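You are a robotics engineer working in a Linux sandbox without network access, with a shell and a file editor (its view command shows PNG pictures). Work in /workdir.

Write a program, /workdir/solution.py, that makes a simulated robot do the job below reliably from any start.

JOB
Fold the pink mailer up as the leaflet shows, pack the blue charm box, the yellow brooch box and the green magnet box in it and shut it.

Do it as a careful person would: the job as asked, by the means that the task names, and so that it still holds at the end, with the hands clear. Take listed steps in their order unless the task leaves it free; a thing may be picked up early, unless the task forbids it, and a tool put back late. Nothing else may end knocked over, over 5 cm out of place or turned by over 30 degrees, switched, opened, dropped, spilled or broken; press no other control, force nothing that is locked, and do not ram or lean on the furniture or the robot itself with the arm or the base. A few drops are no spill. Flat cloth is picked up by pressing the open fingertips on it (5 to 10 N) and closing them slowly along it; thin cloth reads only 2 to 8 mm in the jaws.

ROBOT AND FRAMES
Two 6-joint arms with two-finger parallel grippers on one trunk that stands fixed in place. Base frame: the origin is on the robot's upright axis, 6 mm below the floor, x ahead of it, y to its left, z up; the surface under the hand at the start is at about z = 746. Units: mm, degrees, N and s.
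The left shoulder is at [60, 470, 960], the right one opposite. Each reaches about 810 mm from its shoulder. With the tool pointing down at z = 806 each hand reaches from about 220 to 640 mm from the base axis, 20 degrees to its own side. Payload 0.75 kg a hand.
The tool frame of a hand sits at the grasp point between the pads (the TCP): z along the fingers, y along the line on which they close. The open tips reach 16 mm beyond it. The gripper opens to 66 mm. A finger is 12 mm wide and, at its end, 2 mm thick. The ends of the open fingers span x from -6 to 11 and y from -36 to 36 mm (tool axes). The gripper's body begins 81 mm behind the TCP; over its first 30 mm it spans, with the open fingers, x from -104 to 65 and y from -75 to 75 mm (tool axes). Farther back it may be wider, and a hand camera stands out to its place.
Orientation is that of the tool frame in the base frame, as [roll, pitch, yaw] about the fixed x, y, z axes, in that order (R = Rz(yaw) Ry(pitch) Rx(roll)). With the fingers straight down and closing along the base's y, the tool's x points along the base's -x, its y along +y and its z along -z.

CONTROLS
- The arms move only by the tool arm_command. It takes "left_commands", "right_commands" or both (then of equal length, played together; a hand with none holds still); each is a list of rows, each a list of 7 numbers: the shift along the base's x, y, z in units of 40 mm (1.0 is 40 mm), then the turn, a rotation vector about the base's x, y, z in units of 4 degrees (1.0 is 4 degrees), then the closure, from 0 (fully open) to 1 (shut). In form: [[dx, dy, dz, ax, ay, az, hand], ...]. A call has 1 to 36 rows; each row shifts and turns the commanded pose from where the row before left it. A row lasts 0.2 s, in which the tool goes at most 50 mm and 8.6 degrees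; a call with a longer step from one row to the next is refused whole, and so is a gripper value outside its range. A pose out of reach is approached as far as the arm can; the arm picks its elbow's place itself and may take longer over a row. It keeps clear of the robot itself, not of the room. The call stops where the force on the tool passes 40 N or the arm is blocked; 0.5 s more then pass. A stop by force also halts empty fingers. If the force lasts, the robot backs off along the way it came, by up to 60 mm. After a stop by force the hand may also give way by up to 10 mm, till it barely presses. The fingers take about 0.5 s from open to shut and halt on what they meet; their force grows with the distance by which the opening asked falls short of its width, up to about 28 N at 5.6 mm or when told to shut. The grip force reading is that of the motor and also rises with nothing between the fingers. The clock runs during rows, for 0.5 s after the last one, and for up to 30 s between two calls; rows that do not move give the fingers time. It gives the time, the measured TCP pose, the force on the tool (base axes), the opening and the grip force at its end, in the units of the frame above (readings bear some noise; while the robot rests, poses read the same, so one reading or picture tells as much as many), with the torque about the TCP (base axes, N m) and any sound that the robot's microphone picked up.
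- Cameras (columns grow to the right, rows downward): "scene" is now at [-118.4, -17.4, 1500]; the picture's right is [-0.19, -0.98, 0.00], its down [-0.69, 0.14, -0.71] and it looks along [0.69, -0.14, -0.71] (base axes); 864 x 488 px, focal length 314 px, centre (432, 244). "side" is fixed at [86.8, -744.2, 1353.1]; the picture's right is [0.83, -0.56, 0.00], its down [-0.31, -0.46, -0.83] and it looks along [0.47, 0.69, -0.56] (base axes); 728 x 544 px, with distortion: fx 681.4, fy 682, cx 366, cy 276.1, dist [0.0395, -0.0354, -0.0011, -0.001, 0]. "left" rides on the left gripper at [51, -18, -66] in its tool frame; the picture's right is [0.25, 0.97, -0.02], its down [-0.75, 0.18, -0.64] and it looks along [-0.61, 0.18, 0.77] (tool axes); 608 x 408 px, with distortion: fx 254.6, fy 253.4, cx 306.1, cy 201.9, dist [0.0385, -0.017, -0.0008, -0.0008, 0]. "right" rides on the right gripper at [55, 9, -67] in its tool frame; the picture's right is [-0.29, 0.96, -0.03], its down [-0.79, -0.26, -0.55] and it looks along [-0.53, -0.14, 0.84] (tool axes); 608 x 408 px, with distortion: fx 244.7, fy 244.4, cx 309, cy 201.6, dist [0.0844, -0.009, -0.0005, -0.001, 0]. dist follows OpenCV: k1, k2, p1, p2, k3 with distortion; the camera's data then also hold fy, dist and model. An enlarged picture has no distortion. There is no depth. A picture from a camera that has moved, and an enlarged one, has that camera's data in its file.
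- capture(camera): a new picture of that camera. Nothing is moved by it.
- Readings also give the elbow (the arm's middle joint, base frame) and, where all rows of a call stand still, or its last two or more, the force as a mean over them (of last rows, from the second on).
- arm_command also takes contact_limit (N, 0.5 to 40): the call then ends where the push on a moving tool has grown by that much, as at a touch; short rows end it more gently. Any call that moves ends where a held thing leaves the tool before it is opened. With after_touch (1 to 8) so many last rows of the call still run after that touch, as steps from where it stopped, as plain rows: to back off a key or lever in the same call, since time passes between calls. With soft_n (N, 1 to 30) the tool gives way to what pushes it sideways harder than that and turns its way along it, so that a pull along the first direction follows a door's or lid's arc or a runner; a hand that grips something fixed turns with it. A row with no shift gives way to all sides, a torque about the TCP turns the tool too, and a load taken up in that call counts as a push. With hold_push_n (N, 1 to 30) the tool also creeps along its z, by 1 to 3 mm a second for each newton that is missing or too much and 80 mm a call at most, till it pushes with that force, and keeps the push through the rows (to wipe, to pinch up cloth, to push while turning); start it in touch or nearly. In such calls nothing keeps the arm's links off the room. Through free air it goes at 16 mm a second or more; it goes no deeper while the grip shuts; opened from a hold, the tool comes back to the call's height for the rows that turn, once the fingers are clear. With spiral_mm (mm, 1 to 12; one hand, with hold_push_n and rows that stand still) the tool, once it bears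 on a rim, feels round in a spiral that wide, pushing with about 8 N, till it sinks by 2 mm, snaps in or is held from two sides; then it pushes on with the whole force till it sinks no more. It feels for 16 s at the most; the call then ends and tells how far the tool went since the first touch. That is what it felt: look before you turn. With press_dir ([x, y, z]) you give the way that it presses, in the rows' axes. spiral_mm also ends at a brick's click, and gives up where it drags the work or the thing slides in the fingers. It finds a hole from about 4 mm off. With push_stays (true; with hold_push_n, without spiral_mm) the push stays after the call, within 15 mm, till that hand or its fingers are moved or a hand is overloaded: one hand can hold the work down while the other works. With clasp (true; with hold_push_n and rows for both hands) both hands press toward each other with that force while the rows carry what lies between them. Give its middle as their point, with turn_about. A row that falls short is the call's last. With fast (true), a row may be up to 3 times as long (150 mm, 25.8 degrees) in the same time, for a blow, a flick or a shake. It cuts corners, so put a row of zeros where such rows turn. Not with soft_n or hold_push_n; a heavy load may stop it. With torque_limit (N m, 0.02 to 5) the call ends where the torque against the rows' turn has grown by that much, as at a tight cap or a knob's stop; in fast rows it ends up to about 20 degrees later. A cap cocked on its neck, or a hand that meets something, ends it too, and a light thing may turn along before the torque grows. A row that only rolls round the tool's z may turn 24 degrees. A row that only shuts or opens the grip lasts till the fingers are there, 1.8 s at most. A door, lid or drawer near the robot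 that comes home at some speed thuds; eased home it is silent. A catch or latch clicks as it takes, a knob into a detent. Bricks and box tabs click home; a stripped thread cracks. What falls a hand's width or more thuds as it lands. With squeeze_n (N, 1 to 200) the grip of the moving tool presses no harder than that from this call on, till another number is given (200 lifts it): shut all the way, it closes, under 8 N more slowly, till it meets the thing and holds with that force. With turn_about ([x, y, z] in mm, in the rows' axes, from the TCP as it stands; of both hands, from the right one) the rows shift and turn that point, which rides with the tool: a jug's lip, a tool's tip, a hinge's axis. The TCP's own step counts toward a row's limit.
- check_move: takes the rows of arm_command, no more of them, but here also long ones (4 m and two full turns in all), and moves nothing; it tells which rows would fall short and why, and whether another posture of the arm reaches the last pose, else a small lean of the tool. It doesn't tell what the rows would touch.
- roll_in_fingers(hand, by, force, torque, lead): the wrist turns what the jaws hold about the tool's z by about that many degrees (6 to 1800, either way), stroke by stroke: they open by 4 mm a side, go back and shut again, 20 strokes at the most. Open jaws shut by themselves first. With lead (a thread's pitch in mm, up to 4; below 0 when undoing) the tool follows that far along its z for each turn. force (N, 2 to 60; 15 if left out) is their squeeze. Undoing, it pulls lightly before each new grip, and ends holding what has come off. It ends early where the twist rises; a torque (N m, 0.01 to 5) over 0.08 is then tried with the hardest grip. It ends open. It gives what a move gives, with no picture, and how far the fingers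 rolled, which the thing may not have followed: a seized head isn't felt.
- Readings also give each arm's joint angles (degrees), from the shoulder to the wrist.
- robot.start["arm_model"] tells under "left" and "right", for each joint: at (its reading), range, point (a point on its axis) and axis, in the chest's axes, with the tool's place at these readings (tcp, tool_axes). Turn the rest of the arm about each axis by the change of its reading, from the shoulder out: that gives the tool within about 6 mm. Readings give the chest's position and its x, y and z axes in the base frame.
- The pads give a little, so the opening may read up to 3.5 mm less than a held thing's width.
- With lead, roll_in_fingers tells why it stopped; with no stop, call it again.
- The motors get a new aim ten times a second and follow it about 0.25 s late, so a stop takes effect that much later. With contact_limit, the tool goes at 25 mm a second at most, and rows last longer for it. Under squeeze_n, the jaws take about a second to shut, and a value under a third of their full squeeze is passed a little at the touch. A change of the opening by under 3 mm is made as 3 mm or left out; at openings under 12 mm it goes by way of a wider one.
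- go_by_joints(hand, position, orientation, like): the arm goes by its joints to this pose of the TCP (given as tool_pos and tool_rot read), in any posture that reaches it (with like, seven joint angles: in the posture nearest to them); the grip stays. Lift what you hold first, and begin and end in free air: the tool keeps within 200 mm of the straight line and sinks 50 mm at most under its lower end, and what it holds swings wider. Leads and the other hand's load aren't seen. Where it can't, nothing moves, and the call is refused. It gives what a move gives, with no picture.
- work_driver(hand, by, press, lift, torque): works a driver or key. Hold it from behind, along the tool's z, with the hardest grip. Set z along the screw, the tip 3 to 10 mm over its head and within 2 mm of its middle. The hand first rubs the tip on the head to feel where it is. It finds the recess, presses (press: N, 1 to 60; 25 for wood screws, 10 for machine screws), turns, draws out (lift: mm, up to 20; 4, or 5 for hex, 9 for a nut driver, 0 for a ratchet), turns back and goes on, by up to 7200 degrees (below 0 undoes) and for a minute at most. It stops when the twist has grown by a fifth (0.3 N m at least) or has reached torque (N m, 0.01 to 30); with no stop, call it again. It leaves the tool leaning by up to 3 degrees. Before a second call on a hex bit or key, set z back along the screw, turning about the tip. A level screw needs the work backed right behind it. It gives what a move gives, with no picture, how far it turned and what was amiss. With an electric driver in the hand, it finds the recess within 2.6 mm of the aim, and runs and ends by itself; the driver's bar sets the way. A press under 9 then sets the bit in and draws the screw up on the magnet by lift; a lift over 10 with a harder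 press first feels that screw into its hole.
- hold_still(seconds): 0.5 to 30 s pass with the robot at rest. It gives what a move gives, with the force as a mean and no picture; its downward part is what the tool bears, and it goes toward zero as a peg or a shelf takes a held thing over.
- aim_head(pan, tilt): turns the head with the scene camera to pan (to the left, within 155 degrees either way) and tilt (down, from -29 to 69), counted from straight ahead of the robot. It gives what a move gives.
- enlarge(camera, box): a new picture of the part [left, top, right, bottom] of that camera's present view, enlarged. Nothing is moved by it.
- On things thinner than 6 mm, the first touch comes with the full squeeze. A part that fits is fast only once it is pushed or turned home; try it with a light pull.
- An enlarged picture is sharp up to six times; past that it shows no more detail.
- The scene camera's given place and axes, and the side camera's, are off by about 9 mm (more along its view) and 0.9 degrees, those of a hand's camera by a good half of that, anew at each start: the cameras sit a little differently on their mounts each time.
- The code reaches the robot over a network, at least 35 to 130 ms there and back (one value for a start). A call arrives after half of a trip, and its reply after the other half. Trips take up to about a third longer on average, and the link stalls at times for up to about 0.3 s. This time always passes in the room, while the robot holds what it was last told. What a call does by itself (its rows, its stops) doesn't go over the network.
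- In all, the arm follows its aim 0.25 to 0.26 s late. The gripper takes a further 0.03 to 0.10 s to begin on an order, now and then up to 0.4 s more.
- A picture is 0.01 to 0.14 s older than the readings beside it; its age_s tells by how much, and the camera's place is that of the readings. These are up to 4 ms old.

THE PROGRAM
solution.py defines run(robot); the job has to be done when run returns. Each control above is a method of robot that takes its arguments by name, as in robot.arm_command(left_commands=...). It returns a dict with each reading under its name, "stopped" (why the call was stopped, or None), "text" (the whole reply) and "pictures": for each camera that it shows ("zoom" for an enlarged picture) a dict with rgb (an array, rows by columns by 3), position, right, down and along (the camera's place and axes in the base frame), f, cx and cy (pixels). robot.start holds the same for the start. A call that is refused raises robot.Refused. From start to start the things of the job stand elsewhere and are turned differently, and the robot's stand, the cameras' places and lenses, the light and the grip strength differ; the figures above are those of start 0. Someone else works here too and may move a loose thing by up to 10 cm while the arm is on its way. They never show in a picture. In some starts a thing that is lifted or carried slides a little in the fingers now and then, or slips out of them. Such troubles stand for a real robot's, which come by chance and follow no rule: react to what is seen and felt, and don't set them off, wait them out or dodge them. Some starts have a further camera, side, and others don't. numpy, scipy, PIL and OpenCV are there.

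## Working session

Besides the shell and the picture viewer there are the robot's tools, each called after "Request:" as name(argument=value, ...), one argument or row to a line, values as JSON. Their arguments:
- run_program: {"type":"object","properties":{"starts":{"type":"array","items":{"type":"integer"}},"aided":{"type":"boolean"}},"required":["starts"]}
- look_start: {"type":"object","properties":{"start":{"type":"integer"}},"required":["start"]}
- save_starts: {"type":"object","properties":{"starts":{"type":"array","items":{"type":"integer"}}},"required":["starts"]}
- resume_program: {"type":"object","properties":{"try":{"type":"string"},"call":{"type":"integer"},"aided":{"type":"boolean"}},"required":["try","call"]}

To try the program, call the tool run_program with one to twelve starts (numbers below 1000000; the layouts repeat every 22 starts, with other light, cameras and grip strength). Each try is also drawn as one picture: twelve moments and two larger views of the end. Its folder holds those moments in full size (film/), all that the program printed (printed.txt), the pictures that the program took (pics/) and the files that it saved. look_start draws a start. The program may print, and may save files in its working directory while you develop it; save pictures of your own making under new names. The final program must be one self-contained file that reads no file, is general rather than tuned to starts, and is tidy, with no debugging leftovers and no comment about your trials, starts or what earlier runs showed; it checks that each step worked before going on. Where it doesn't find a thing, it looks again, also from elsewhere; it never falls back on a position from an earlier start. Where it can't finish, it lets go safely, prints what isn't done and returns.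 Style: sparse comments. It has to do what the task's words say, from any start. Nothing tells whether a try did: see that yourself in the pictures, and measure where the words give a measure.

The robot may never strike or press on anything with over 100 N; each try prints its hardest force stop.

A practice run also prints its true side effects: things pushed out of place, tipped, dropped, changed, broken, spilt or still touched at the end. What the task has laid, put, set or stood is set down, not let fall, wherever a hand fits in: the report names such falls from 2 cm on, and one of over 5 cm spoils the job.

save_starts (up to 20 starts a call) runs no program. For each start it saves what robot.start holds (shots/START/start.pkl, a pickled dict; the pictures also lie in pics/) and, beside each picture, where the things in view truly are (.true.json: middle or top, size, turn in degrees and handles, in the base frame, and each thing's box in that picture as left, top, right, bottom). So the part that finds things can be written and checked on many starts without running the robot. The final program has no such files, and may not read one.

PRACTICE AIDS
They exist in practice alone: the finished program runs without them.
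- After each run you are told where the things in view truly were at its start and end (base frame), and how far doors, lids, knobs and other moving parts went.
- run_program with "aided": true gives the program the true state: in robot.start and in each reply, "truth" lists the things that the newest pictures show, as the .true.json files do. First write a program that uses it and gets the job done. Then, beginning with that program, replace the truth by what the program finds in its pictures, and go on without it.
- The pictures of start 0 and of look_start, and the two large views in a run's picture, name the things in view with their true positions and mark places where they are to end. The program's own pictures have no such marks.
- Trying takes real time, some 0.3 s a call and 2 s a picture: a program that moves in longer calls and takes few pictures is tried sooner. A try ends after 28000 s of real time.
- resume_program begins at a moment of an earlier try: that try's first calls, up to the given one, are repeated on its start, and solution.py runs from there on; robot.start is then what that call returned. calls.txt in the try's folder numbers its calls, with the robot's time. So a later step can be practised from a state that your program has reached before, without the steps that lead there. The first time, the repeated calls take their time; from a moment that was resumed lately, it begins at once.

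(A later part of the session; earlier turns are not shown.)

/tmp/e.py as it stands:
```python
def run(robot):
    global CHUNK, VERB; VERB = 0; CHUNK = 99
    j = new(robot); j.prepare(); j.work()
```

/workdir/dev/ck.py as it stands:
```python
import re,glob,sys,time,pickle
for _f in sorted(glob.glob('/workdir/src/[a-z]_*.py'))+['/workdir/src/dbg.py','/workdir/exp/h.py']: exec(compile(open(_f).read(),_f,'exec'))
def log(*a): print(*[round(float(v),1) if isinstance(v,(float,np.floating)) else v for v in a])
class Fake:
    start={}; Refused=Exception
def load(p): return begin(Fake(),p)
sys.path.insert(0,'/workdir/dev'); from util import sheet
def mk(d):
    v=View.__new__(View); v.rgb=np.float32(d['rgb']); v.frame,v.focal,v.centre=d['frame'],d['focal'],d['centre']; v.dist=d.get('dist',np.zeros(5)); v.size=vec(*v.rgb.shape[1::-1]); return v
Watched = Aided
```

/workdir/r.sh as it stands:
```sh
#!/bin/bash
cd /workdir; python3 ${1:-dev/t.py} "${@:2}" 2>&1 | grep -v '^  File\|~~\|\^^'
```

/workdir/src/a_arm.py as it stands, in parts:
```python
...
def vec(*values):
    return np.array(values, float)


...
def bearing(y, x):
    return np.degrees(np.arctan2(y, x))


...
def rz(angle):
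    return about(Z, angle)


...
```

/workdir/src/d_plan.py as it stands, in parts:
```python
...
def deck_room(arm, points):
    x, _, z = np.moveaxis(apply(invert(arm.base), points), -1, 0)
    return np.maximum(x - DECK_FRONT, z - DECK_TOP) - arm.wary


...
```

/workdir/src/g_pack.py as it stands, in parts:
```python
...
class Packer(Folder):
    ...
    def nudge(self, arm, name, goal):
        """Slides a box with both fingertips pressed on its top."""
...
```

```bash
cd /workdir && cat src/a_arm.py
```

```text
"""Folds a roll-end mailer, packs three small boxes in it and shuts it.

Lengths are in mm and angles in degrees. The world frame is the base frame with z = 0 on the table.
"""
import re
from collections import Counter, namedtuple
from contextlib import suppress
from copy import copy

import cv2
import numpy as np
from scipy.optimize import least_squares
from scipy.sparse.csgraph import dijkstra
from scipy.spatial import cKDTree
from scipy.spatial.transform import Rotation

TABLE = np.array([0.0, 0.0, 742.0])  # first guess only; the cameras measure the true height
X, Y, Z = np.eye(3)


class Trouble(Exception):
    """A step did not work."""


class OutOfReach(Trouble):
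    """A path leaves the arm's range."""


class Moved(Trouble):
    """A thing is no longer where it was seen."""


def vec(*values):
    return np.array(values, float)


def unit(v):
    return v / (np.linalg.norm(v, axis=-1, keepdims=True) + 1e-12)


def cs(angle):
    return np.cos(np.radians(angle)), np.sin(np.radians(angle))


def bearing(y, x):
    return np.degrees(np.arctan2(y, x))


def wrap(angle, period=360):
    return (angle + period / 2) % period - period / 2


def about(axis, angle):
    """The rotation about a unit axis, for one angle or an array of them."""
    c, s = cs(np.asarray(angle, float)[..., None, None])
    K = np.array([[0, -axis[2], axis[1]], [axis[2], 0, -axis[0]], [-axis[1], axis[0], 0]])
    return np.eye(3) + s * K + (1 - c) * (K @ K)


def ry(angle):
    return about(Y, angle)


def rz(angle):
    return about(Z, angle)


def turn(rotvec):
    return cv2.Rodrigues(np.radians(np.asarray(rotvec, float)))[0]


def rotvec(R):
    return Rotation.from_matrix(R).as_rotvec(degrees=True)


def apply(frame, points):
    return np.asarray(points, float) @ frame[1].T + frame[0]


def compose(a, b):
    return apply(a, b[0]), a[1] @ b[1]


def invert(frame):
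    return -frame[0] @ frame[1], frame[1].T


# ---------------------------------------------------------------- arms

UPPER_ARM, CRANK, FOREARM, HAND = 305.94, 11.31, 300.0, 199.7
TIP = vec(2.85, 0, 16)  # midway between the fingers' ends, from the TCP
OPEN = 66.0
DOWN = ry(180)
STIFFNESS = vec(130, 190, 260, 45, 55, 30)  # N m / rad
JOINT_LOW = vec(-170, -100, 35, -171, -102, -171)
JOINT_HIGH = vec(170, 67, 160, 171, 123, 171)
Way = namedtuple("Way", "p R gap push", defaults=(None, np.zeros(3)))


def chain(q, side):
    """The TCP's pose, and each joint's axis and place."""
    q = np.moveaxis(q, -1, 0)
    waist = rz(side * q[0])
    shoulder = vec(60, -470 * side, 960) + 0 * waist[..., 0]
    elbow = shoulder + (waist @ ry(q[1] + CRANK))[..., 2] * UPPER_ARM
    fore = waist @ ry(q[1] + q[2]) @ rz(side * q[3])
    wrist = elbow + fore[..., 2] * FOREARM
    R = fore @ ry(q[4]) @ rz(side * q[5])
    axes = [side * waist[..., 2], waist[..., 1], waist[..., 1], side * fore[..., 2], fore[..., 1], side * R[..., 2]]
    places = [shoulder, shoulder, elbow, wrist, wrist, wrist]
    return wrist + R[..., 2] * HAND, R, np.stack(axes, -2), np.stack(places, -2)


def solve_joints(p, R, side, near=None):
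    x, y, z = np.moveaxis(p - R[..., 2] * HAND - vec(60, -470 * side, 960), -1, 0)
    d = np.sqrt(x * x + y * y + z * z)
    heading, slope = bearing(y, x), bearing(np.hypot(x, y), z)
    a, b = (np.degrees(np.arccos(np.clip((m * m + d * d - n * n) / (2 * m * d), -1, 1)))
            for m, n in ((UPPER_ARM, FOREARM), (FOREARM, UPPER_ARM)))
    W = np.moveaxis(ry(-slope - b) @ rz(-heading) @ R, (-2, -1), (0, 1))
    q = np.stack([side * heading, slope - a - CRANK, a + b + CRANK, side * bearing(W[1, 2], W[0, 2]),
                  bearing(np.hypot(W[0, 2], W[1, 2]), W[2, 2]), side * bearing(W[2, 1], -W[2, 0])], -1)
    if near is None:
        return q
    options = [near + wrap(o - near) for o in (q, q * [1, 1, 1, 1, -1, 1] + [0, 0, 0, 180, 0, 180])]
    return min(options, key=lambda o: np.abs(o - near).sum())


def joint_margin(q):
    return np.minimum(q - JOINT_LOW, JOINT_HIGH - q).min(-1)


class Servo:
    """Learns how far the soft joints trail their command, and leads them by that much."""

    def __init__(self, side):
        self.side = side
        # the command's offset (6), the joints' dead bands (6), their sag (5), the band's growth with load
        self.state = np.r_[np.zeros(6), 0.16, 0.65, 0.45, 0.12, 0.2, 0.2, -0.2, -0.12, 0, 0, 0, 0.06]
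        self.cov = np.diag(np.r_[4, 4, 6, 1, 1, 1, 0.07, 0.25, 0.15, 0.1, 0.1, 0.1,
                                 0.08, 0.08, 0.5, 0.5, 1, 0.02] ** 2)

    def terms(self, q, sense):
        """Maps the state to the lead of the TCP's position and orientation."""
        p, R, axes, places = chain(q, self.side)
        J = np.r_[np.radians(np.cross(axes, p - places)).T, axes.T]
        load = np.zeros(6)
        for mass, centre, n in ((0.8, 0.35 * places[1] + 0.65 * places[2], 2), (0.7, places[2:4].mean(0), 3),
                                (0.75, places[3] + R @ [-20, 0, 100], 6)):
            load[:n] -= 0.00981 * mass * np.cross(axes, centre - places)[:n, 2]
        offset = np.eye(6)
        offset[3:, 3:] = R
        return np.c_[offset, J * sense, (J * load)[:, 1:], J[:, 1] * sense[1] * abs(load[1])]

    def command(self, q, sense):
        p, R = chain(q, self.side)[:2]
        lead = self.terms(q, sense) @ self.state
        return p + lead[:3], turn(lead[3:]) @ R

    def give(self, q, push):
        """How far the joints yield when the fingers' ends push with this force."""
        p, R, axes, places = chain(q, self.side)
        return np.degrees(np.cross(axes, (p + R @ TIP)[..., None, :] - places) @ push / 1000 / STIFFNESS)

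    def drift(self, mm):
        self.cov[:6, :6] += np.diag([mm ** 2] * 3 + [(mm / 7) ** 2] * 3)

    def learn(self, q, sense, reached):
        p, R = chain(q, self.side)[:2]
        H = self.terms(q, sense)
        miss = np.r_[p - reached[0], rotvec(R @ reached[1].T)]
        self.drift(max(0, np.linalg.norm(miss[:3]) - 9, 7 * np.linalg.norm(miss[3:]) - 20))
        gain = self.cov @ H.T @ np.linalg.inv(H @ self.cov @ H.T + np.diag([0.7, 0.7, 1.0] + [0.06] * 3))
        self.state += gain @ miss
        self.cov -= gain @ H @ self.cov


class Arm:
    """One arm. Its poses are those of the point between the fingers' ends, in the world frame."""

    def __init__(self, robot, name):
        self.robot, self.name = robot, name
        self.side = 1 if name == "right" else -1
        self.base = (-TABLE, np.eye(3))
        self.zeros = np.zeros(6)
        self.mount = self.wide = self.partner = None
        self.servo = Servo(self.side)
        self.note(robot.start)
        self.goal, self.sense = self.joints.copy(), np.zeros(6)
        self.sent = self.servo.command(self.goal, self.sense)
        self.gap, self.squeeze, self.push = OPEN, 200, np.zeros(3)
        self.clicks, self.wary, self.loaded = 0, 0, None

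    def note(self, reply):
        self.reply = reply
        self.reading = (vec(*reply[self.name + "_tool_pos"]),
                        Rotation.from_euler("xyz", reply[self.name + "_tool_rot"], degrees=True).as_matrix())
        self.joints = solve_joints(*self.reading, self.side, np.delete(reply[self.name + "_joint angles"], 2))
        self.width = reply[self.name + "_grip_width"]

    def forward(self, q):
        p, R = chain(q + self.zeros, self.side)[:2]
        return compose(self.base, (p + R @ TIP, R))

    def inverse(self, p, R, near=None):
        p, R = compose(invert(self.base), (p - R @ TIP, R))
        return solve_joints(p, R, self.side, near) - self.zeros

    @property
    def pose(self):
        return self.forward(self.joints)

    @property
    def aim(self):
        return self.forward(self.goal)

    @property
    def shoulder(self):
        return apply(self.base, vec(60, -470 * self.side, 960))

    def trace(self, path, q):
        """Joint angles, opening and push in small steps along a list of Way."""
        extra = np.r_[self.gap, self.push]
        steps = [np.r_[q, extra]]
        p0, R0 = self.forward(q)
        for p, R, gap, push in path:
            swing, new = rotvec(R @ R0.T), np.r_[extra[0] if gap is None else gap, push]
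            n = int(max(np.linalg.norm(p - p0) / 8, np.linalg.norm(swing) / 3)) + 1
            for t in np.arange(1, n + 1) / n:
                q = self.inverse(p0 + (p - p0) * t, turn(swing * t) @ R0, q)
                steps.append(np.r_[q, extra + (new - extra) * t])
            p0, R0, extra = p, R, new
        return np.array(steps)

    def move(self, path, speed=60, free=False):
        """Follows a path; free says that it ends in the air."""
        steps = self.trace(path, self.goal)
        if joint_margin(steps[1:, :6]).min() < -1.5:
            raise OutOfReach(f"the {self.name} arm cannot follow its path")
        self.play(steps, speed, free)

    def play(self, steps, speed, free):
        points, R = map(np.array, zip(*map(self.forward, steps[:, :6])))
        change = np.abs(np.diff(steps, axis=0))
        spans = np.max([np.linalg.norm(np.diff(points, axis=0), axis=1) / speed,
                        np.linalg.norm(rotvec(R[1:] @ np.swapaxes(R[:-1], 1, 2)), axis=1) / 39,
                        change[:, :6].max(axis=1) / min(34.0, 10 + speed / 3),
                        change[:, 6] / 60, change[:, 7:].max(axis=1) / 15], axis=0) + 1e-6
        clock = np.r_[0, np.cumsum(spans)]
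        n = int(clock[-1] / 0.2) + 3
        pace = np.minimum(1, np.minimum(np.arange(1, n + 1) / 2, (np.arange(n, 0, -1) - 0.6) / 3))
        commands, last = [], self.goal + self.servo.give(self.goal, self.push)
        for t in np.cumsum(pace) / pace.sum() * clock[-1]:
            step = vec(*(np.interp(t, clock, column) for column in steps.T))
            self.goal, self.push = step[:6], step[7:]
            gap = 0 if step[6] < 4 else OPEN if step[6] > OPEN - 3.2 else step[6]
            if abs(gap - self.gap) > 3.1:
                self.gap = gap
            q = self.goal + self.servo.give(self.goal, self.push)
            self.sense, last = np.clip(self.sense + (q - last) / 0.06, -1, 1), q
            commands.append((*self.servo.command(q, self.sense), self.gap))
        self.send(commands + commands[-1:])
        self.goal = solve_joints(*chain(self.goal, self.side)[:2], self.side, self.joints)
        if free:
            self.servo.learn(self.goal, self.sense, self.reading)

    def row_to(self, p, R, gap):
        shift, swing = p - self.sent[0], rotvec(R @ self.sent[1].T)
        share = 1 / max(1, np.linalg.norm(shift) / 48, np.linalg.norm(swing) / 8.4)
        self.sent = (self.sent[0] + shift * share, turn(swing * share) @ self.sent[1])
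        return np.r_[shift * share / 40, swing * share / 4, np.clip(1 - gap / OPEN, 0, 1)].tolist()

    def send(self, commands):
        while commands:
            count = -(-len(commands) // (len(commands) // 36 + 1))
            rows = [self.row_to(*command) for command in commands[:count]]
            self.note(self.robot.arm_command(**{self.name + "_commands": rows}, squeeze_n=self.squeeze))
            self.clicks += self.reply["text"].count("click")
            self.servo.drift(20 if "out of reach" in self.reply["text"] else 0.5)
            why = self.reply["stopped"]
            if "robot's body" in self.reply["text"]:
                why, self.wary = "held back by the robot's body", self.wary + 8
            if why:
                count = int((re.findall(r"row (\d+)", why) or [count])[0])
                log('   stop', self.reply['left_force'], self.reply['right_force'])
                self.partner.follow_stop(self.reply)
                self.sent = self.servo.command(self.joints, np.zeros(6))
                self.servo.drift(8)
                if "left the tool" not in why or commands[count - 1][2] == 0:
                    self.goal, self.gap = self.joints.copy(), commands[count - 1][2]
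                    self.sense, self.push = np.zeros(6), np.zeros(3)
                    raise Trouble(f"the {self.name} arm was {why}")
            commands = commands[count:]

    def follow_stop(self, reply):
        """A stop of the other arm may have taken away this one's push, too; if so, builds it up again."""
        self.note(reply)
        self.servo.drift(6)
        if self.push.any() and reply[self.name + "_force"][2] < -0.5 * self.push[2]:
            way = Way(*self.aim, push=self.push)
            self.sent, self.push = self.servo.command(self.joints, np.zeros(6)), np.zeros(3)
            self.move([way])

    def grip(self, gap):
        self.gap = gap
        self.send([(*self.sent, gap)] * 2)

    def shift(self, by, speed=60, free=True):
        p, R = self.aim
        return self.move([Way(p + by, R)], speed, free)

    def swing(self, p, R, gap=None, q=None):
        """Goes through free air by the joints, raised where that way would sag."""
        q = self.inverse(p, R) if q is None else q
        if joint_margin(q) < -1.5:
            raise OutOfReach(f"the {self.name} arm cannot reach its aim")
        start = self.aim[0]
        steps = np.linspace(np.r_[self.goal, self.gap, self.push], np.r_[q, self.gap if gap is None else gap, 0, 0, 0], 30)
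        for step, on_line in zip(steps[1:], np.linspace(start, p, 30)[1:]):
            for _ in range(4):
                tcp, _, axes, places = chain(step[:6], self.side)
                J = np.radians(np.cross(axes[:3], tcp - places[:3])).T
                step[:3] += np.linalg.solve(J.T @ J + 0.3 * np.eye(3), J.T @ (on_line - self.forward(step[:6])[0]))
                step[:3] = np.clip(step[:3], JOINT_LOW[:3] - 1.5, JOINT_HIGH[:3] + 1.5)
        self.play(steps, 180, True)

    def park(self):
        self.swing(vec(330, -500 * self.side, 300), DOWN, OPEN)
```

```bash
cd /workdir && cat src/f_fold.py
```

```text
# ---------------------------------------------------------------- handling card

def tilt_of(R):
    return np.degrees(np.arccos(np.clip(-R[..., 2, 2], -1, 1)))


def shifted(key, by, **changes):
    return key._replace(p=key.p + by, push=np.zeros(3), **changes)


def backed(key, distance, **changes):
    return shifted(key, -distance * key.R[..., 2], **changes)


def leaning(closing, pointing, leans):
    """Hand orientations that close along one axis, each both ways round, and what their lean costs."""
    R = about(closing, leans) @ np.column_stack([np.cross(closing, pointing), closing, pointing])
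    return np.concatenate([R, R @ rz(180)]), np.tile(leans, 2) ** 2 / 300


def pokes(tilts):
    """Hand orientations for pushing along x with the shut fingers."""
    return np.concatenate([about(X, lean) @ ry(-tilt) @ rz(np.arange(0, 360, 30)) @ DOWN
                           for lean in range(-30, 31, 15) for tilt in tilts])


def between(rows, step=12):
    """Fills in rows of numbers so that none changes by more than a step."""
    rows = np.array(rows, float).reshape(len(rows), -1)
    parts = [np.linspace(a, b, int(np.abs(b - a).max() / step) + 2)[1:] for a, b in zip(rows, rows[1:])]
    return np.concatenate([rows[:1]] + parts)


def sprung(rest, bent):
    """The angle to which a crease springs back."""
    return 0.6 * bent if bent > rest else min(rest, bent + max(12, 0.4 * (rest - bent)))


def side_panels(s):
    return [f"{SIDES[s]} {part}" for part in ("outer wall", "wall top", "inner wall")]


class Folder(Bench):
    def shapes(self, names, rows):
        return [self.mailer.bent(dict(zip(names, row))) for row in between(rows)]

    def hold(self, s):
        """The left hand pins side s to the table: by its flat strip, else by its wall.

        The fingers lie across that wall until the lid needs the room.
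        """
        m, arm = self.mailer, self.left
        if s in self.locked:
            u, height, gap, inward = -22, 66.5, 50, 0.15
            spots, over, tilt, force = ([(91, 0)], 0, 36, 17) if self.items else ([(89, 0)], 18, 62, 20)
        else:
            u, height, gap, inward, over, tilt, force = 0, BOARD, OPEN, 0, 0, 45, 22
            spots = [(v, t) for v in (183, 193, 203, 211) for t in range(-36, 37, 6)]
        R = np.concatenate([fan(rz(t) @ m.place[1] @ X) for _, t in spots])
        v, t = np.repeat(spots, len(R) // len(spots), axis=0).T
        cost = (v - v[0]) / 4 + np.abs(t) / 10 + 1e3 * (v + 33 * cs(np.abs(t))[1] > 219)
        p = apply(m.place, np.c_[0 * v + u, s * v, 0 * v + height])
        key = Key(p + over * R[..., 2] + (5.2 + over / 4) * np.sign(R[:, 2, :1]) * R[..., 0], R, gap, m,
                  -force * m.place[1] @ (Z + s * inward * Y), cost + np.abs(tilt_of(R) - tilt) * (0.2 + 4 * inward))
        keys = [shifted(key, 45 * Z), shifted(key, 10 * Z), shifted(key, 0 * Z), key]
        ways = list(map((yield from self.choose(arm, keys)), keys))
        self.approach(arm, ways[0])
        arm.move(ways[1:2], 50, True)
        arm.move([ways[2], ways[3]._replace(push=key.push / 2)], 25)
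        felt = np.linalg.norm(arm.reply["left_force"])
        arm.move([ways[3]._replace(push=key.push * np.clip(14.5 / felt, 0.5, 1))], 25)
        self.held = s
        log('   hold', felt, np.int_(arm.reply['left_force']), arm.pose[0] - ways[3].p)

    def approach(self, arm, way):
        self.travel(arm, way)

    def rest(self, arm):
        """Takes a hand out of the way and out of the view."""
        p = vec(330, -480 * arm.side, 250)
        if np.linalg.norm(arm.aim[0] - p) > 70:
            roll = np.clip(arm.goal[5], -120, 120) - arm.inverse(p, DOWN)[5]
            self.travel(arm, Way(p, DOWN @ rz(arm.side * roll)))

    def stand_back(self, above):
        """Turns the right hand's camera on the mailer, from the side or from above."""
        arm, middle = self.right, self.mailer.place[0] + 50 * Z
        sight = unit(vec(0, 0.2, -1) if above else vec(-0.1, 0.66, -0.75))
        pitch = 10 if len(self.locked) == 2 and not above else 24
        R = ry(-bearing(sight[0], -sight[2])) @ rz(90) @ ry(pitch - bearing(sight[1], -sight[2])) @ DOWN
        p = middle - (220 if above else 300) * sight
        if np.linalg.norm(arm.aim[0] - p) > 30 or np.linalg.norm(rotvec(R @ arm.aim[1].T)) > 5 or arm.gap < OPEN:
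            self.travel(arm, Way(p, R, OPEN))

    def let_go(self):
        if self.held:
            self.held = None
            self.left.shift(50 * Z)
            self.rest(self.left)

    def blocked(self, shape, shifts=np.zeros((1, 3))):
        """How badly the mailer would run into other things when shifted by each of these."""
        low = shape.cloud()[::5]
        room = self.clutter.room(low[low[:, 2] < 30] + shifts[:, None])
        return 20 * (np.clip(1 - room / 12, 0, None) ** 2).sum(-1)

    def track(self, goal, swing):
        """The mailer's shapes on its way over the table, round the other things; and how badly it rubs on them."""
        p, Q = self.mailer.place
        detours = np.mgrid[-120:121:10, -160:161:10, 0:1].reshape(3, -1).T
        strides, home = ((detours - detours[:, None]) ** 2).sum(-1) / 200, len(detours) // 2
        count = 3 + int(max(abs(swing) / 9, np.linalg.norm(goal - p) / 25))
        shapes = [self.mailer.moved((p + (goal - p) * t, rz(swing * t) @ Q)) for t in np.linspace(0, 1, count)]
        totals = [1e9 * strides[home]]
        for shape in shapes[1:-1]:
            totals.append((totals[-1] + strides).min(1) + 2 * self.blocked(shape, detours) + strides[home] / 8)
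        path, i = shapes[-1:], home
        for shape, total in zip(shapes[-2::-1], totals[::-1]):
            i = (total + strides[i]).argmin()
            path.insert(0, shape.shifted(*detours[i]))
        rubs = [self.blocked(shape)[0] for shape in path]
        return path, max(rubs) - max(rubs[0], rubs[-1])

    def drag(self, goal, swing):
        """Slides the flat blank with both fingertips pressed on one of its small panels."""
        arm, (R, cost) = self.right, leaning(X, -Z, np.arange(-40, 41, 5))
        spots = [(0, -126, 0), (0, -192, 2), (178, -106, 8), (0, 126, 4), (178, 106, 12)]
        u, v, extra = np.repeat(spots, len(R), axis=0).T
        R, cost = np.tile(R, (len(spots), 1, 1)), np.tile(cost, len(spots)) * 4 + extra
        tips = np.c_[u, v, BOARD + 5.2 * np.abs(R[:, 2, 0])]
        shapes, rub = self.track(goal, swing)
        leads = rz(np.linspace(0, np.clip(swing / 2, -20, 20), len(shapes)))  # the card turns less than the hand
        keys = [Key(apply(m.place, tips), lead @ m.place[1] @ R, OPEN, m, -14 * Z, cost + min(200, 2 * rub))
                for m, lead in zip(shapes, leads)]
        keys = [shifted(keys[0], z * Z) for z in (45, 10, 0)] + keys + [shifted(keys[-1], z * Z) for z in (0, 45)]
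        ways = list(map((yield from self.choose(arm, keys)), keys))
        self.approach(arm, ways[0])
        arm.move(ways[1:2], 50, True)
        arm.move([ways[2], ways[2]._replace(push=-7 * Z)], 25)
        higher = np.clip(arm.pose[0] - ways[2].p, -3, 3) * Z
        pulls = 4.5 * unit(np.gradient([way.p for way in ways[3:-2]], axis=0))
        arm.move([Way(way.p + higher, way.R, OPEN, way.push + pull) for way, pull in zip(ways[3:], pulls)], 35)
        log('   drag', np.degrees(arm.pose[1][2, 1]), arm.reply['right_force'], arm.pose[0] - ways[-3].p, apply(invert(self.mailer.place), ways[2].p))
        self.mailer = keys[-1].mailer
        arm.move([Way(*arm.pose), Way(arm.pose[0] + 45 * Z, arm.pose[1])], 50, True)

    def slide(self, goal, swing):
        """Takes the mailer by its front wall and slides it over the table."""
        R, cost = leaning(X, -Z, np.arange(-45, 46, 5))
        spots = np.repeat([(-56.5, v, 44) for v in (-45, 45)], len(R), axis=0)
        shapes, rub = self.track(goal, swing)
        R, cost = np.r_[R, R], np.r_[cost, cost] + min(200, 2 * rub)
        keys = [Key(apply(m.place, spots), m.place[1] @ R, BOARD, m, cost=cost) for m in shapes]
        yield from self.stroke([backed(keys[0], d, gap=34) for d in (60, 40, 0)], keys, keys[-1:], 0.5, True)

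    def shoves(self, place):
        """The ways to bring the mailer to that place."""
        swing = rotvec(place[1] @ self.mailer.place[1].T)[2]
        shove = self.slide if self.mailer["front wall"] > 75 else self.drag
        return [shove(place[0], angle) for angle in (swing, swing - 360 * np.sign(swing)) if abs(angle) < 240]

    def prise(self, name, edge, angle, force=13, spans=(OPEN,), skew=0):
        """Pinches the flat card between an edge and a fingertip pressed on it, and rocks a panel up by that edge.

        A first, narrower pinch only feels for the edge, so that the second one can reach well over a slit.
        A skewed finger cannot sink into that slit.
        """
        m, arm, panel = self.mailer, self.right, PANELS[name]
        out, axis = (m.place[1] @ rz(skew) @ v for v in (panel.out, panel.axis))
        R, cost = leaning(out, -Z, np.arange(-30, 31, 3))
        edge = m.at(name, *edge, 0) * [1, 1, 0]
        cost = 20 * cost + 3 * max(0, 12 - self.clutter.room(edge + 12 * out)) ** 2  # the finger needs bare table

        def key(finger, x, z, tilt, down=0, gap=OPEN):
            T = about(axis, tilt)
            p = edge + out * x + z * Z - finger * T @ out * (gap + 1) / 2
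            return Key(p, T @ R, gap, m.bent({name: max(tilt, m[name])}), -down * Z, cost)

        def tip(finger):
            p, Q = arm.pose
            p = p + finger * Q[:, 1] * np.sign(Q[:, 1] @ out) * (arm.width + 1) / 2 - edge
            return p @ out, p[2]

        def go(speed, *keys, free=False):
            arm.move(map(pick, keys), speed, free)
            if VERB > 2 and speed < 5: log('     ', vec(*tip(1)), vec(*tip(-1)), arm.width, arm.reply['right_finger_force'], arm.reply['right_force'], 'wall', self.robot.T.get(name, {}).get('now'))

        pick = yield from self.choose(arm, [key(1, 4, 45, -7), key(1, 4, 0, -7), backed(key(-1, -63, 5, angle), 25)]
                                      + [key(-1, -63, 3, tilt, force) for tilt in np.linspace(angle, 0, 4)])
        self.approach(arm, pick(key(1, 4, 45, -7, 0, spans[0])))
        beside, slack, table = 3.5, 12, None
        for span in spans:
            go(40, key(1, beside, 20, -7, 0, span), free=True)
            for beside in beside + vec(0, 1.5, 4, 7):
                go(25, key(1, beside, 13, -7, 0, span), key(1, beside, 9, -7, 0, span), free=True)
                if table is None:
                    go(20, key(1, beside, 3, -7, 0, span), key(1, beside, 3, -7, 8, span))
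                    table = tip(1)[1]
                else:
                    go(20, key(1, beside, table + 1, -7, 0, span))
                go(20, key(1, beside, table, -7, 8, span))
                landed, table = tip(1)
                go(20, key(1, beside, table, -3, 8, span), key(-1, beside - span - 1, table + BOARD, 2, 11, span))
                x, card = tip(-1)
                if card > table + 1.3:
                    break
                table = None
            else:
                raise Trouble(f"the edge of the {name} cannot be felt")
            level = np.degrees((table + 0.9 - card) / span)
            for _ in range(4):
                go(20, *(key(-1, x, card, level, (12 if span < OPEN else force) - less, span) for less in (5, 0)))
                if abs(low := table + 0.8 - tip(1)[1]) < 0.5:
                    break
                level += np.degrees(low / span)
            arm.squeeze = 10
            arm.grip(span - slack)
            log('      gripped', table, landed, vec(*tip(1)), x, vec(*tip(-1)), arm.reply['right_finger_force'], arm.reply['right_force'])
            if span < OPEN:
                beside, slack = beside + tip(1)[0] + 1.5 - landed, 10
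                arm.squeeze = 1  # opening the jaws under this push would jolt the arm
                arm.shift(12 * Z)
                arm.squeeze = 200
        push = -force * (Z + out / 3)
        for tilt in np.linspace(1, angle, 8):
            go(5, key(-1, x, card, level + tilt, 0, arm.width)._replace(gap=OPEN - (10 if tilt < 20 else 13.5), push=push))
            push *= min(1, 33 / np.linalg.norm(arm.reply["right_force"]))
            arm.squeeze = 19
        log('      rocked', arm.width, arm.reply['right_finger_force'], np.int_(arm.reply['right_force']), self.robot.T.get(name, {}).get('now'))
        arm.squeeze = 200
        loose = key(-1, x, card, level + angle)
        go(40, loose, backed(loose, 25))

    def stroke(self, coming, there, back, dwell, grip=False, slow=0):
        """Comes up to the card, leads it there (the last keys slowly), lets the crease set and leads it back."""
        arm = self.right
        leaving = [backed(back[-1], distance, gap=26 if grip else back[-1].gap) for distance in (0, 45)]
        pick = yield from self.choose(arm, coming + there + back + leaving)
        self.approach(arm, pick(coming[0]))
        arm.move([pick(coming[1])], 50, True)
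        arm.move(map(pick, coming[2:]), 35)
        if grip:
            arm.grip(0)
        self.peek("met")
        arm.move(map(pick, there[:len(there) - slow]), 60)
        if slow:
            arm.move(map(pick, there[-slow:]), 2.5)
        self.robot.hold_still(seconds=dwell)
        self.peek("set")
        arm.move(map(pick, back), 60)
        self.mailer = back[-1].mailer
        arm.move(map(pick, leaving), 60)

    def bend(self, name, spot, pointing, leans, names, there, back, dwell=8, scoop=0, slip=None, lift=0):
        """Takes a panel by its faces and leads it there and back.

        A low one is first scooped up to an angle. With lift, the closing fingers draw the lid that much upright.
        With slip, the hand presses down from the upright on, and makes up for the mailer having slid that far.
        """
        m, panel = self.mailer, PANELS[name]
        R, cost = leaning(Z, pointing, leans)
        edge = m.at(name, *vec(*spot, 0) + (panel.length - (vec(*spot, 0) - panel.origin) @ panel.out) * panel.out)
        low = scoop and m[name] < scoop and edge[2] < 90
        gap = 40 if low else 34 + 1.2 * lift

        def key(shape):
            slid = np.interp(shape[names[0]], [92, 112], [0, slip or 0])
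            shape = shape.bent({"lid": shape["lid"] + lift}).shifted(*-slid * m.place[1] @ X)
            return Key(shape.at(name, *spot, 0), shape.frame(name)[1] @ R, BOARD, shape, cost=cost)

        keys = list(map(key, self.shapes(names, [[scoop if low and n == name else m[n] for n in names]] + there)))
        first = keys[0]
        coming = [backed(first, distance, gap=gap) for distance in (60, 40, 0)]
        if low:
            out, under = m.place[1] @ panel.out, min(edge[2], 20)
            raised = shifted(first, first.mailer.normal(name) * (gap - BOARD) / 2, gap=gap)
            outside = edge + 9 * out + (5 - under + 5.2 * np.abs(first.R[:, 2, :1])) * Z
            beside = shifted(raised, outside - first.p, mailer=m)
            coming = [shifted(beside, 35 * Z), shifted(beside, 10 * Z), beside,
                      shifted(beside, -(9 + under) * out), raised, first]
        if pressing := slip is not None:
            keys = [k._replace(push=-np.interp(k.mailer[names[0]], [85, 102, 150], [2, 8, 10]) * Z) for k in keys]
        back = list(map(key, self.shapes(names, there[-1:] + back)))
        yield from self.stroke(coming, keys, back, dwell, True, 2 * pressing)

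    def raise_front_wall(self, v):
        return self.bend("front wall", (-101, v), X, np.arange(-40, 41, 5), ["front wall"], [[128]], [[80]], 3, 70)

    def press_front_wall(self, v, most):
        """Folds the raised wall so far over that it springs back to upright."""
        name = "front wall"
        R = self.mailer.place[1] @ pokes(range(10, 61, 10))

        def key(shape, clear=0):
            n = shape.normal(name)
            p = shape.at(name, -109, v, -BOARD / 2 - clear) - (np.abs(n @ R) @ vec(5.2, 2, 0))[:, None] * n
            return Key(p, R, 0, shape, -np.interp(shape[name], [125, 150], [0, 9]) * Z)

        yield from self.stroke([key(self.mailer, clear) for clear in (30, 12, 0)],
                               list(map(key, self.shapes([name], [self.mailer[name], most - 9, most]))),
                               [key(shape, 4) for shape in self.shapes([name], [most - 6, 86])], 7, slow=2)

    def fold_back_wall(self, most):
        """Leads the back wall by the lid, which is bent back out of the way by it."""
        names = ["back wall", "lid", "right lid wing"]
        rows = [(10, 14, 45), (45, 16, 45), (80, 12, 10), (102, 6, 0), (112, -20, 0), (140, -70, 0), (most, 68 - most, 0)]
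        return self.bend(names[2], (182, -106), Y, np.arange(-40, 41, 5), names,
                         [row for row in rows if row[0] > self.mailer[names[0]]], [(125, -70, -5), (96, -50, -8)],
                         7, 45, np.interp(self.mailer[names[0]], [30, 75], [12, 0]))

    def fold_ear(self, s, end, most):
        names = [f"{ENDS[end]} wall", f"{SIDES[s]} {ENDS[end]} ear"]
        ear = self.mailer[names[1]]
        return self.bend(names[1], (98 * end, 124 * s), -end * X, s * end * np.arange(-30, 86, 5), names,
                         [(90, min(most, ear + 20)), (90, most)], [(92, sprung(ear, most))], 8 if most > 90 else 3)

    def raise_side(self, s):
        names = side_panels(s)
        return self.bend(names[2], (0, 198 * s), -s * Y, np.arange(-40, 41, 5), names,
                         [(max(20, self.mailer[names[0]]), 8, 42), (84, 9, 36)], [(50, 2, 22)], 4, 50)

    def roll_side(self, s):
        """One finger tips the inner wall over the ears; both then pinch it and draw its tabs down into the slots."""
        m, arm = self.mailer, self.right
        names, out, home = side_panels(s), s * m.place[1] @ Y, self.clicks + 2
        R, cost = leaning(out, -Z, np.arange(-30, 31, 5))

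        def key(outer, top, inner, along, tilt, slack):
            shape, T = m.bent(dict(zip(names, (outer, top, inner)))), about(np.cross(Z, out), tilt)
            tip, inward = shape.at(names[2], 0, s * (163.2 + along), -BOARD / 2), shape.normal(names[0])
            wall = shape.at(names[0], 0, s * 120, -1.7)
            gap = min(OPEN, (wall - tip) @ inward / (T @ out @ inward) + slack)
            return Key(tip + T @ out * gap / 2, T @ R, gap, shape, cost=3 * cost)

        outer, top, inner = (m[name] for name in names)
        if fresh := top + inner < 70:
            rows = [(outer, top, inner, 26, 55, 50), (90, 4, 24, 22, 45, 56), (90, 30, 30, 24, 28, 45),
                    (90, 60, 36, 32, 10, 26)]
        else:  # a roll that has sprung open is first cradled upright
            rows = [(outer, 60, 40, 42, 105 - outer, 8), (90, 60, 40, 42, 15, 0)]
        rows += [(90, 95, 45, 47, -6, 0), (90, 85, 75, 43, -6, 0), (90, 70, 110, 42, -3, 0)]
        keys = [key(*row) for row in between(rows, 10)]
        keys = [shifted(keys[0], d * out) if fresh else backed(keys[0], d) for d in (40, 18)] + keys
        leaving = [backed(keys[-1], d, gap=56) for d in (0, 50)]
        pick = yield from self.choose(arm, keys + leaving)
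        self.travel(arm, pick(keys[0]))
        arm.move([pick(keys[1])], 50, True)
        arm.move(map(pick, keys[2:3] + keys[3:-8]), 40)
        arm.move(map(pick, keys[3:][-8:]), 20)
        arm.grip(0)
        self.peek("pinched")
        pinch = keys[-1]._replace(gap=0)
        if arm.width > 13:  # the tabs have caught on the floor
            arm.move([pick(key(90, 70, 110, 42, 8, 0)._replace(p=pinch.p, gap=0)), pick(pinch)])
        for arm.squeeze, down, push in ((6, 2, 6), (9, 5, 13), (12, 8, 20), (17, 8, 26)):
            if self.clicks < home:
                arm.move([pick(pinch._replace(p=pinch.p - down * Z, push=-push * Z))], 10)
                self.peek("pushed")
        if self.clicks >= home:
            self.locked.add(s)
        arm.squeeze, self.mailer = 200, pinch.mailer
        arm.move([Way(*arm.pose, 56), pick(leaving[-1])], 60)

    def fold_wing(self, s, most, lift):
        """Towards the end of this stroke the hand presses the flap back."""
        names, flap = [f"{SIDES[s]} lid wing", "tuck flap"], self.mailer["tuck flap"]
        rows = [(angle, flap if angle < 125 else -55) for angle in (min(most, 124), min(most, 126), most)]
        return self.bend(names[0], (192, 120 * s), -X, s * np.arange(15, 61, 5), names,
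                         rows, rows[1::-1] + [(sprung(self.mailer[names[0]], most), flap)], lift=lift)

    def fold_flap(self, s, most):
        return self.bend("tuck flap", (268, 30 * s), -X, s * np.arange(0, 61, 5), ["tuck flap"], [[most]], [[most * 0.6]])

    def curl_flap(self):
        """Pushes a flap that has missed its way far under the lid by its edge, so that it stays well folded."""
        m, names = self.mailer, ["lid", "tuck flap"]
        R = m.place[1] @ pokes((-10, 0, 10))

        def key(shape, clear=0):
            p = shape.at("tuck flap", 286, 0, 0) - (5 + clear) * m.place[1] @ X + 10 * R[..., 2]
            return Key(p, R, 0, shape)

        there = self.shapes(names, [[m[name] for name in names], (40, 100), (12, 142)])
        yield from self.stroke([key(m, clear) for clear in (30, 12, 0)], list(map(key, there)),
                               [key(shape, 4) for shape in self.shapes(names, [(12, 142), (28, 85)])], 8)

    def shut(self):
        """One finger pushes the lid over while the other steers its flap behind the front wall."""
        m, arm = self.mailer, self.right
        ahead = -m.place[1] @ X
        R, cost = leaning(ahead, -Z, np.arange(-40, 41, 5))

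        def key(lid, flap, tilt, gap):
            shape, T = m.bent({"lid": lid, "tuck flap": flap}), about(np.cross(ahead, Z), tilt)
            tip = shape.at("lid", np.interp(lid, [-35, 0, 25], [218, 205, 180]), 0, -BOARD / 2)
            return Key(tip + T @ ahead * (gap + 2) / 2, T @ R, gap, shape, cost=cost)

        flap, lid = m["tuck flap"], np.clip(m["lid"], 30, 56)
        tipping, tucking = ([key(*row) for row in between(rows)] for rows in (
            [(m["lid"], flap, 40, 0), (lid, flap, 102 - lid, 0), (lid, flap, 102 - lid, OPEN),
             (lid, flap, 66 - lid, OPEN), (lid, 110, 46 - lid, 46), (lid, 124, 42 - lid, 37)],
            [(lid + 3, 124, 39 - lid, 37), (60, 124, -14, 37), (72, 118, -12, 40), (74, 110, -6, 52), (77, 100, 16, 54),
             (90, 90, 8, 52)]))
        keys = [shifted(tipping[0], -d * m.normal("lid") + d * Z / 2) for d in (30, 14)] + tipping + tucking
        away = shifted(keys[-1], 60 * Z)
        pick = yield from self.choose(arm, keys + [away])
        self.travel(arm, pick(keys[0]))
        arm.move([pick(keys[1])], 50, True)
        arm.move(map(pick, tipping), 40)
        arm.move(map(pick, tucking), 40)
        arm.move([pick(keys[-1]._replace(push=-9 * Z))])
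        self.robot.hold_still(seconds=10)
        self.mailer = away.mailer
        arm.move([pick(away)], 40)
```

```bash
cd /workdir && ls runs | tail -15 && grep -n "" runs/098_start92/log.txt | tail -45 | cut -c1-200; ls runs/098_start92 | grep '^b'
```

```text
098_start84
098_start88
098_start89
098_start92
098_start93
098_start94
099_start80
100_start80
101_start80
102_start80
103_start80
104_start80
105_start80
106_start93
107_start93
176:  c715 1782s/3048 (432,-145) y-145 lid=-57 tuck=-3 Lw=89 Rw=-3 ag 0.81 0.92 [Rt is 95] [Ri is 84]
177:> fold the right lid wing
178:TROUBLE the hand has no clear way
179:  c720 1791s/3062 (428,-139) y-144 lid=-57 tuck=-3 Lw=88
180:> fold the right lid wing
181:  place lid's flaps 219.31 [ 430. -140.    0.] -150.0
182:  c732 1814s/3093 (432,-145) y-145 lid=-57 tuck=-2 Lw=88 ag 0.84 0.92
183:  place lid's flaps 219.31 [ 430. -140.    0.] -150.0
184:  c744 1836s/3124 (431,-146) y-144 lid=-57 tuck=-2 Lw=88 ag 0.83 0.91
185:  place lid's flaps 228.01 [ 430. -140.    0.] -150.0
186:  c756 1858s/3154 (431,-145) y-144 lid=-57 Lw=88 ag 0.83 0.90 [tuck is -6]
187:  place lid's flaps 231.6 [ 431.4 -145.     0. ] -144.25
188:> fold the right lid wing
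189:   hold 16.48 [ 4 -8 26] [-1.   0.4  0.4]
190:  c763 1874s/3175 (431,-144) y-144 lid=-57 Lw=88 ag 0.81 0.91 [Rt is 95] [Ri is 84]
191:> fold the right lid wing
192:   plan r 52@-170 52@-170:262[2/37 rail(159,-145,130)] 40@-170 30@-136 34@-123 40@-119:46 34@-124 29@-143
193:  c776 1917s/3265 (433,-143) y-143 lid=-54 Lw=89 Rw=87 ag 0.81 0.83 [Rt is 95] [Ri is 84]
194:> fold the tuck flap
195:  c788 1955s/3338 (432,-141) y-143 lid=-54 tuck=59 Lw=87 Rw=86 ag 0.85 0.81 [Rt is 95] [Ri is 84]
196:> look for the boxes
197:  c792 1964s/3349 (427,-136) y-143 lid=-54 tuck=59 Lw=87 Rw=86
198:> look for the boxes
199:   boxes [-113 -251  -62   42] [ -44 -305   52   42] [-161 -187   50   42]
200:  c797 1967s/3366 (427,-136) y-143 lid=-54 tuck=59 Lw=87 Rw=86 [Rt is 95]
201:> pack the green magnet box
202:   seen [-1.3 -0.3  0. ] [66.5 43.1 17.9] [66.  42.8 17.8]
203:   felt 1.51
204:   width 42.5 42.78 [-2.1 -3.7 -6.5]
205:   boxes [-113 -252  -62   42] [10 48 -1 42] [-161 -188   50   42]
206:  c818 2020s/3433 (428,-136) y-143 lid=-55 tuck=60 Lw=87 Rw=86 [Rt is 95]
207:> hand the blue charm box over
208:   seen [ 0.5 -0.6  0. ] [66.5 43.1 17.9] [65.6 42.6 17.7]
209:   felt 0.68
210:   width 41.4 42.56 [-0.6  0.5 -0.6]
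211:   boxes [  56 -174   54   42] [11 48 -1 42] [-161 -188   50   42]
212:  c839 2064s/3486 (428,-136) y-143 lid=-55 tuck=60 Lw=87 Rw=87 [Rt is 95]
213:> pack the blue charm box
214:   seen [-1.4  0.4  0. ] [64.5 41.8 17.4] [65.  42.2 17.5]
215:   felt -18.03
216:   width 27.8 42.17 [-3.7  4.2  6.8]
217:TROUBLE the blue charm box is not between the fingers
218:TROUBLE the blue charm box cannot be found
219:TROUBLE the blue charm box cannot be found
220:TROUBLE the blue charm box cannot be found
b796.pkl
b797.pkl
b817.pkl
b818.pkl
b838.pkl
b839.pkl
b855.pkl
b856.pkl
b857.pkl
b858.pkl
b859.pkl
b860.pkl
b861.pkl
b863.pkl
b865.pkl
b869.pkl
b870.pkl
b871.pkl
b872.pkl
b873.pkl
b874.pkl
b875.pkl
b877.pkl
b879.pkl
b883.pkl
b884.pkl
b885.pkl
b886.pkl
b887.pkl
b888.pkl
b889.pkl
b891.pkl
b893.pkl
```

```bash
cd /workdir && ls runs/098_start92 | grep -v '^[bcvm][0-9]' ; tail -32 runs/098_start92/calls.txt | cut -c1-110 | head -8; cat exp/e.py | head -40; cat > dev/t.py <<'EOF'
from sim import *
j=load('098_start92/c839')
d=pickle.load(open('/workdir/runs/098_start92/b893.pkl','rb')); print({k:v for k,v in d['T'].items() if 'box' in k}, d['M0'])
name='blue charm box'; it=j.items[name]; print(it.place[0], bearing(*it.place[1][1::-1,0]))
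for x in (193,205,220,235):
  for y in (-61,100,-250):
    out=[]
    for yaw in (0,30,60,90,120,150):
        j.items[name]=it._replace(place=(vec(x,y,0),rz(yaw))); j.clutter.map[:]=99
        p,Q=j.items[name].place; room=deck_room(j.right,p)
        out.append(min(next(j.nudge(a,name,(p+(80-room)*X,Q))).cost for a in (j.right,j.left)))
    print(x,y,round(room),np.round(out))
EOF
./r.sh
```

```text
calls.txt
film
film.png
log.txt
pics
printed.txt
solution.py
w.txt
watchdog.txt
864 2119.3 s arm_command
865 2119.3 s capture
866 2120.8 s enlarge
867 2120.8 s enlarge
868 2125.3 s arm_command
869 2125.4 s enlarge
870 2129.3 s enlarge
871 2132.0 s capture
_real = run
def run(robot):
    global Job, CHUNK, VERB; VERB = 0; CHUNK = 99
    Job = Aided; Aided.side = None
    _real(Rec(robot))
{'blue charm box': {'name': 'blue charm box', 'centre': [193.0, -61.0, 745.0], 'size': [66.0, 43.0, 18.0], 'yaw': -90.0, 'tilt': 0, 'foot_top_z': [736.0, 755.0], 'n': 893}, 'yellow brooch box': {'name': 'yellow brooch box', 'centre': [433.0, 106.0, 749.0], 'size': [66.0, 43.0, 18.0], 'yaw': 86.0, 'tilt': 0, 'foot_top_z': [740.0, 758.0], 'n': 893}, 'green magnet box': {'name': 'green magnet box', 'centre': [432.0, -186.0, 748.0], 'size': [66.0, 43.0, 18.0], 'yaw': -145.0, 'tilt': 0, 'foot_top_z': [739.0, 758.0], 'n': 893}} [-16.24  -3.38   0.  ]
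[279.07 -29.83   0.  ] 90.60207755766397
193 -61 0 [3865. 1723. 1105. 1124. 1125. 1680.]
193 100 2 [3909. 1970. 1534. 1222. 1446. 1980.]
193 -250 -2 [3778. 2031. 1409. 1452. 1429. 2057.]
205 -61 12 [2343.  650.  566.  370.  362.  678.]
205 100 14 [2095.  915.  555.  329.  504.  833.]
205 -250 10 [2469.  820.  500.  536.  520.  840.]
220 -61 27 [765. 390. 234. 262.  87. 242.]
220 100 29 [632. 120.  37.  10.  47.  99.]
220 -250 25 [843. 439. 395. 395. 518. 576.]
235 -61 42 [181. 323. 144.  63.  79.  43.]
235 100 44 [63. 44. 28. 12. 10. 54.]
235 -250 40 [481. 427. 415. 364. 372. 384.]
```

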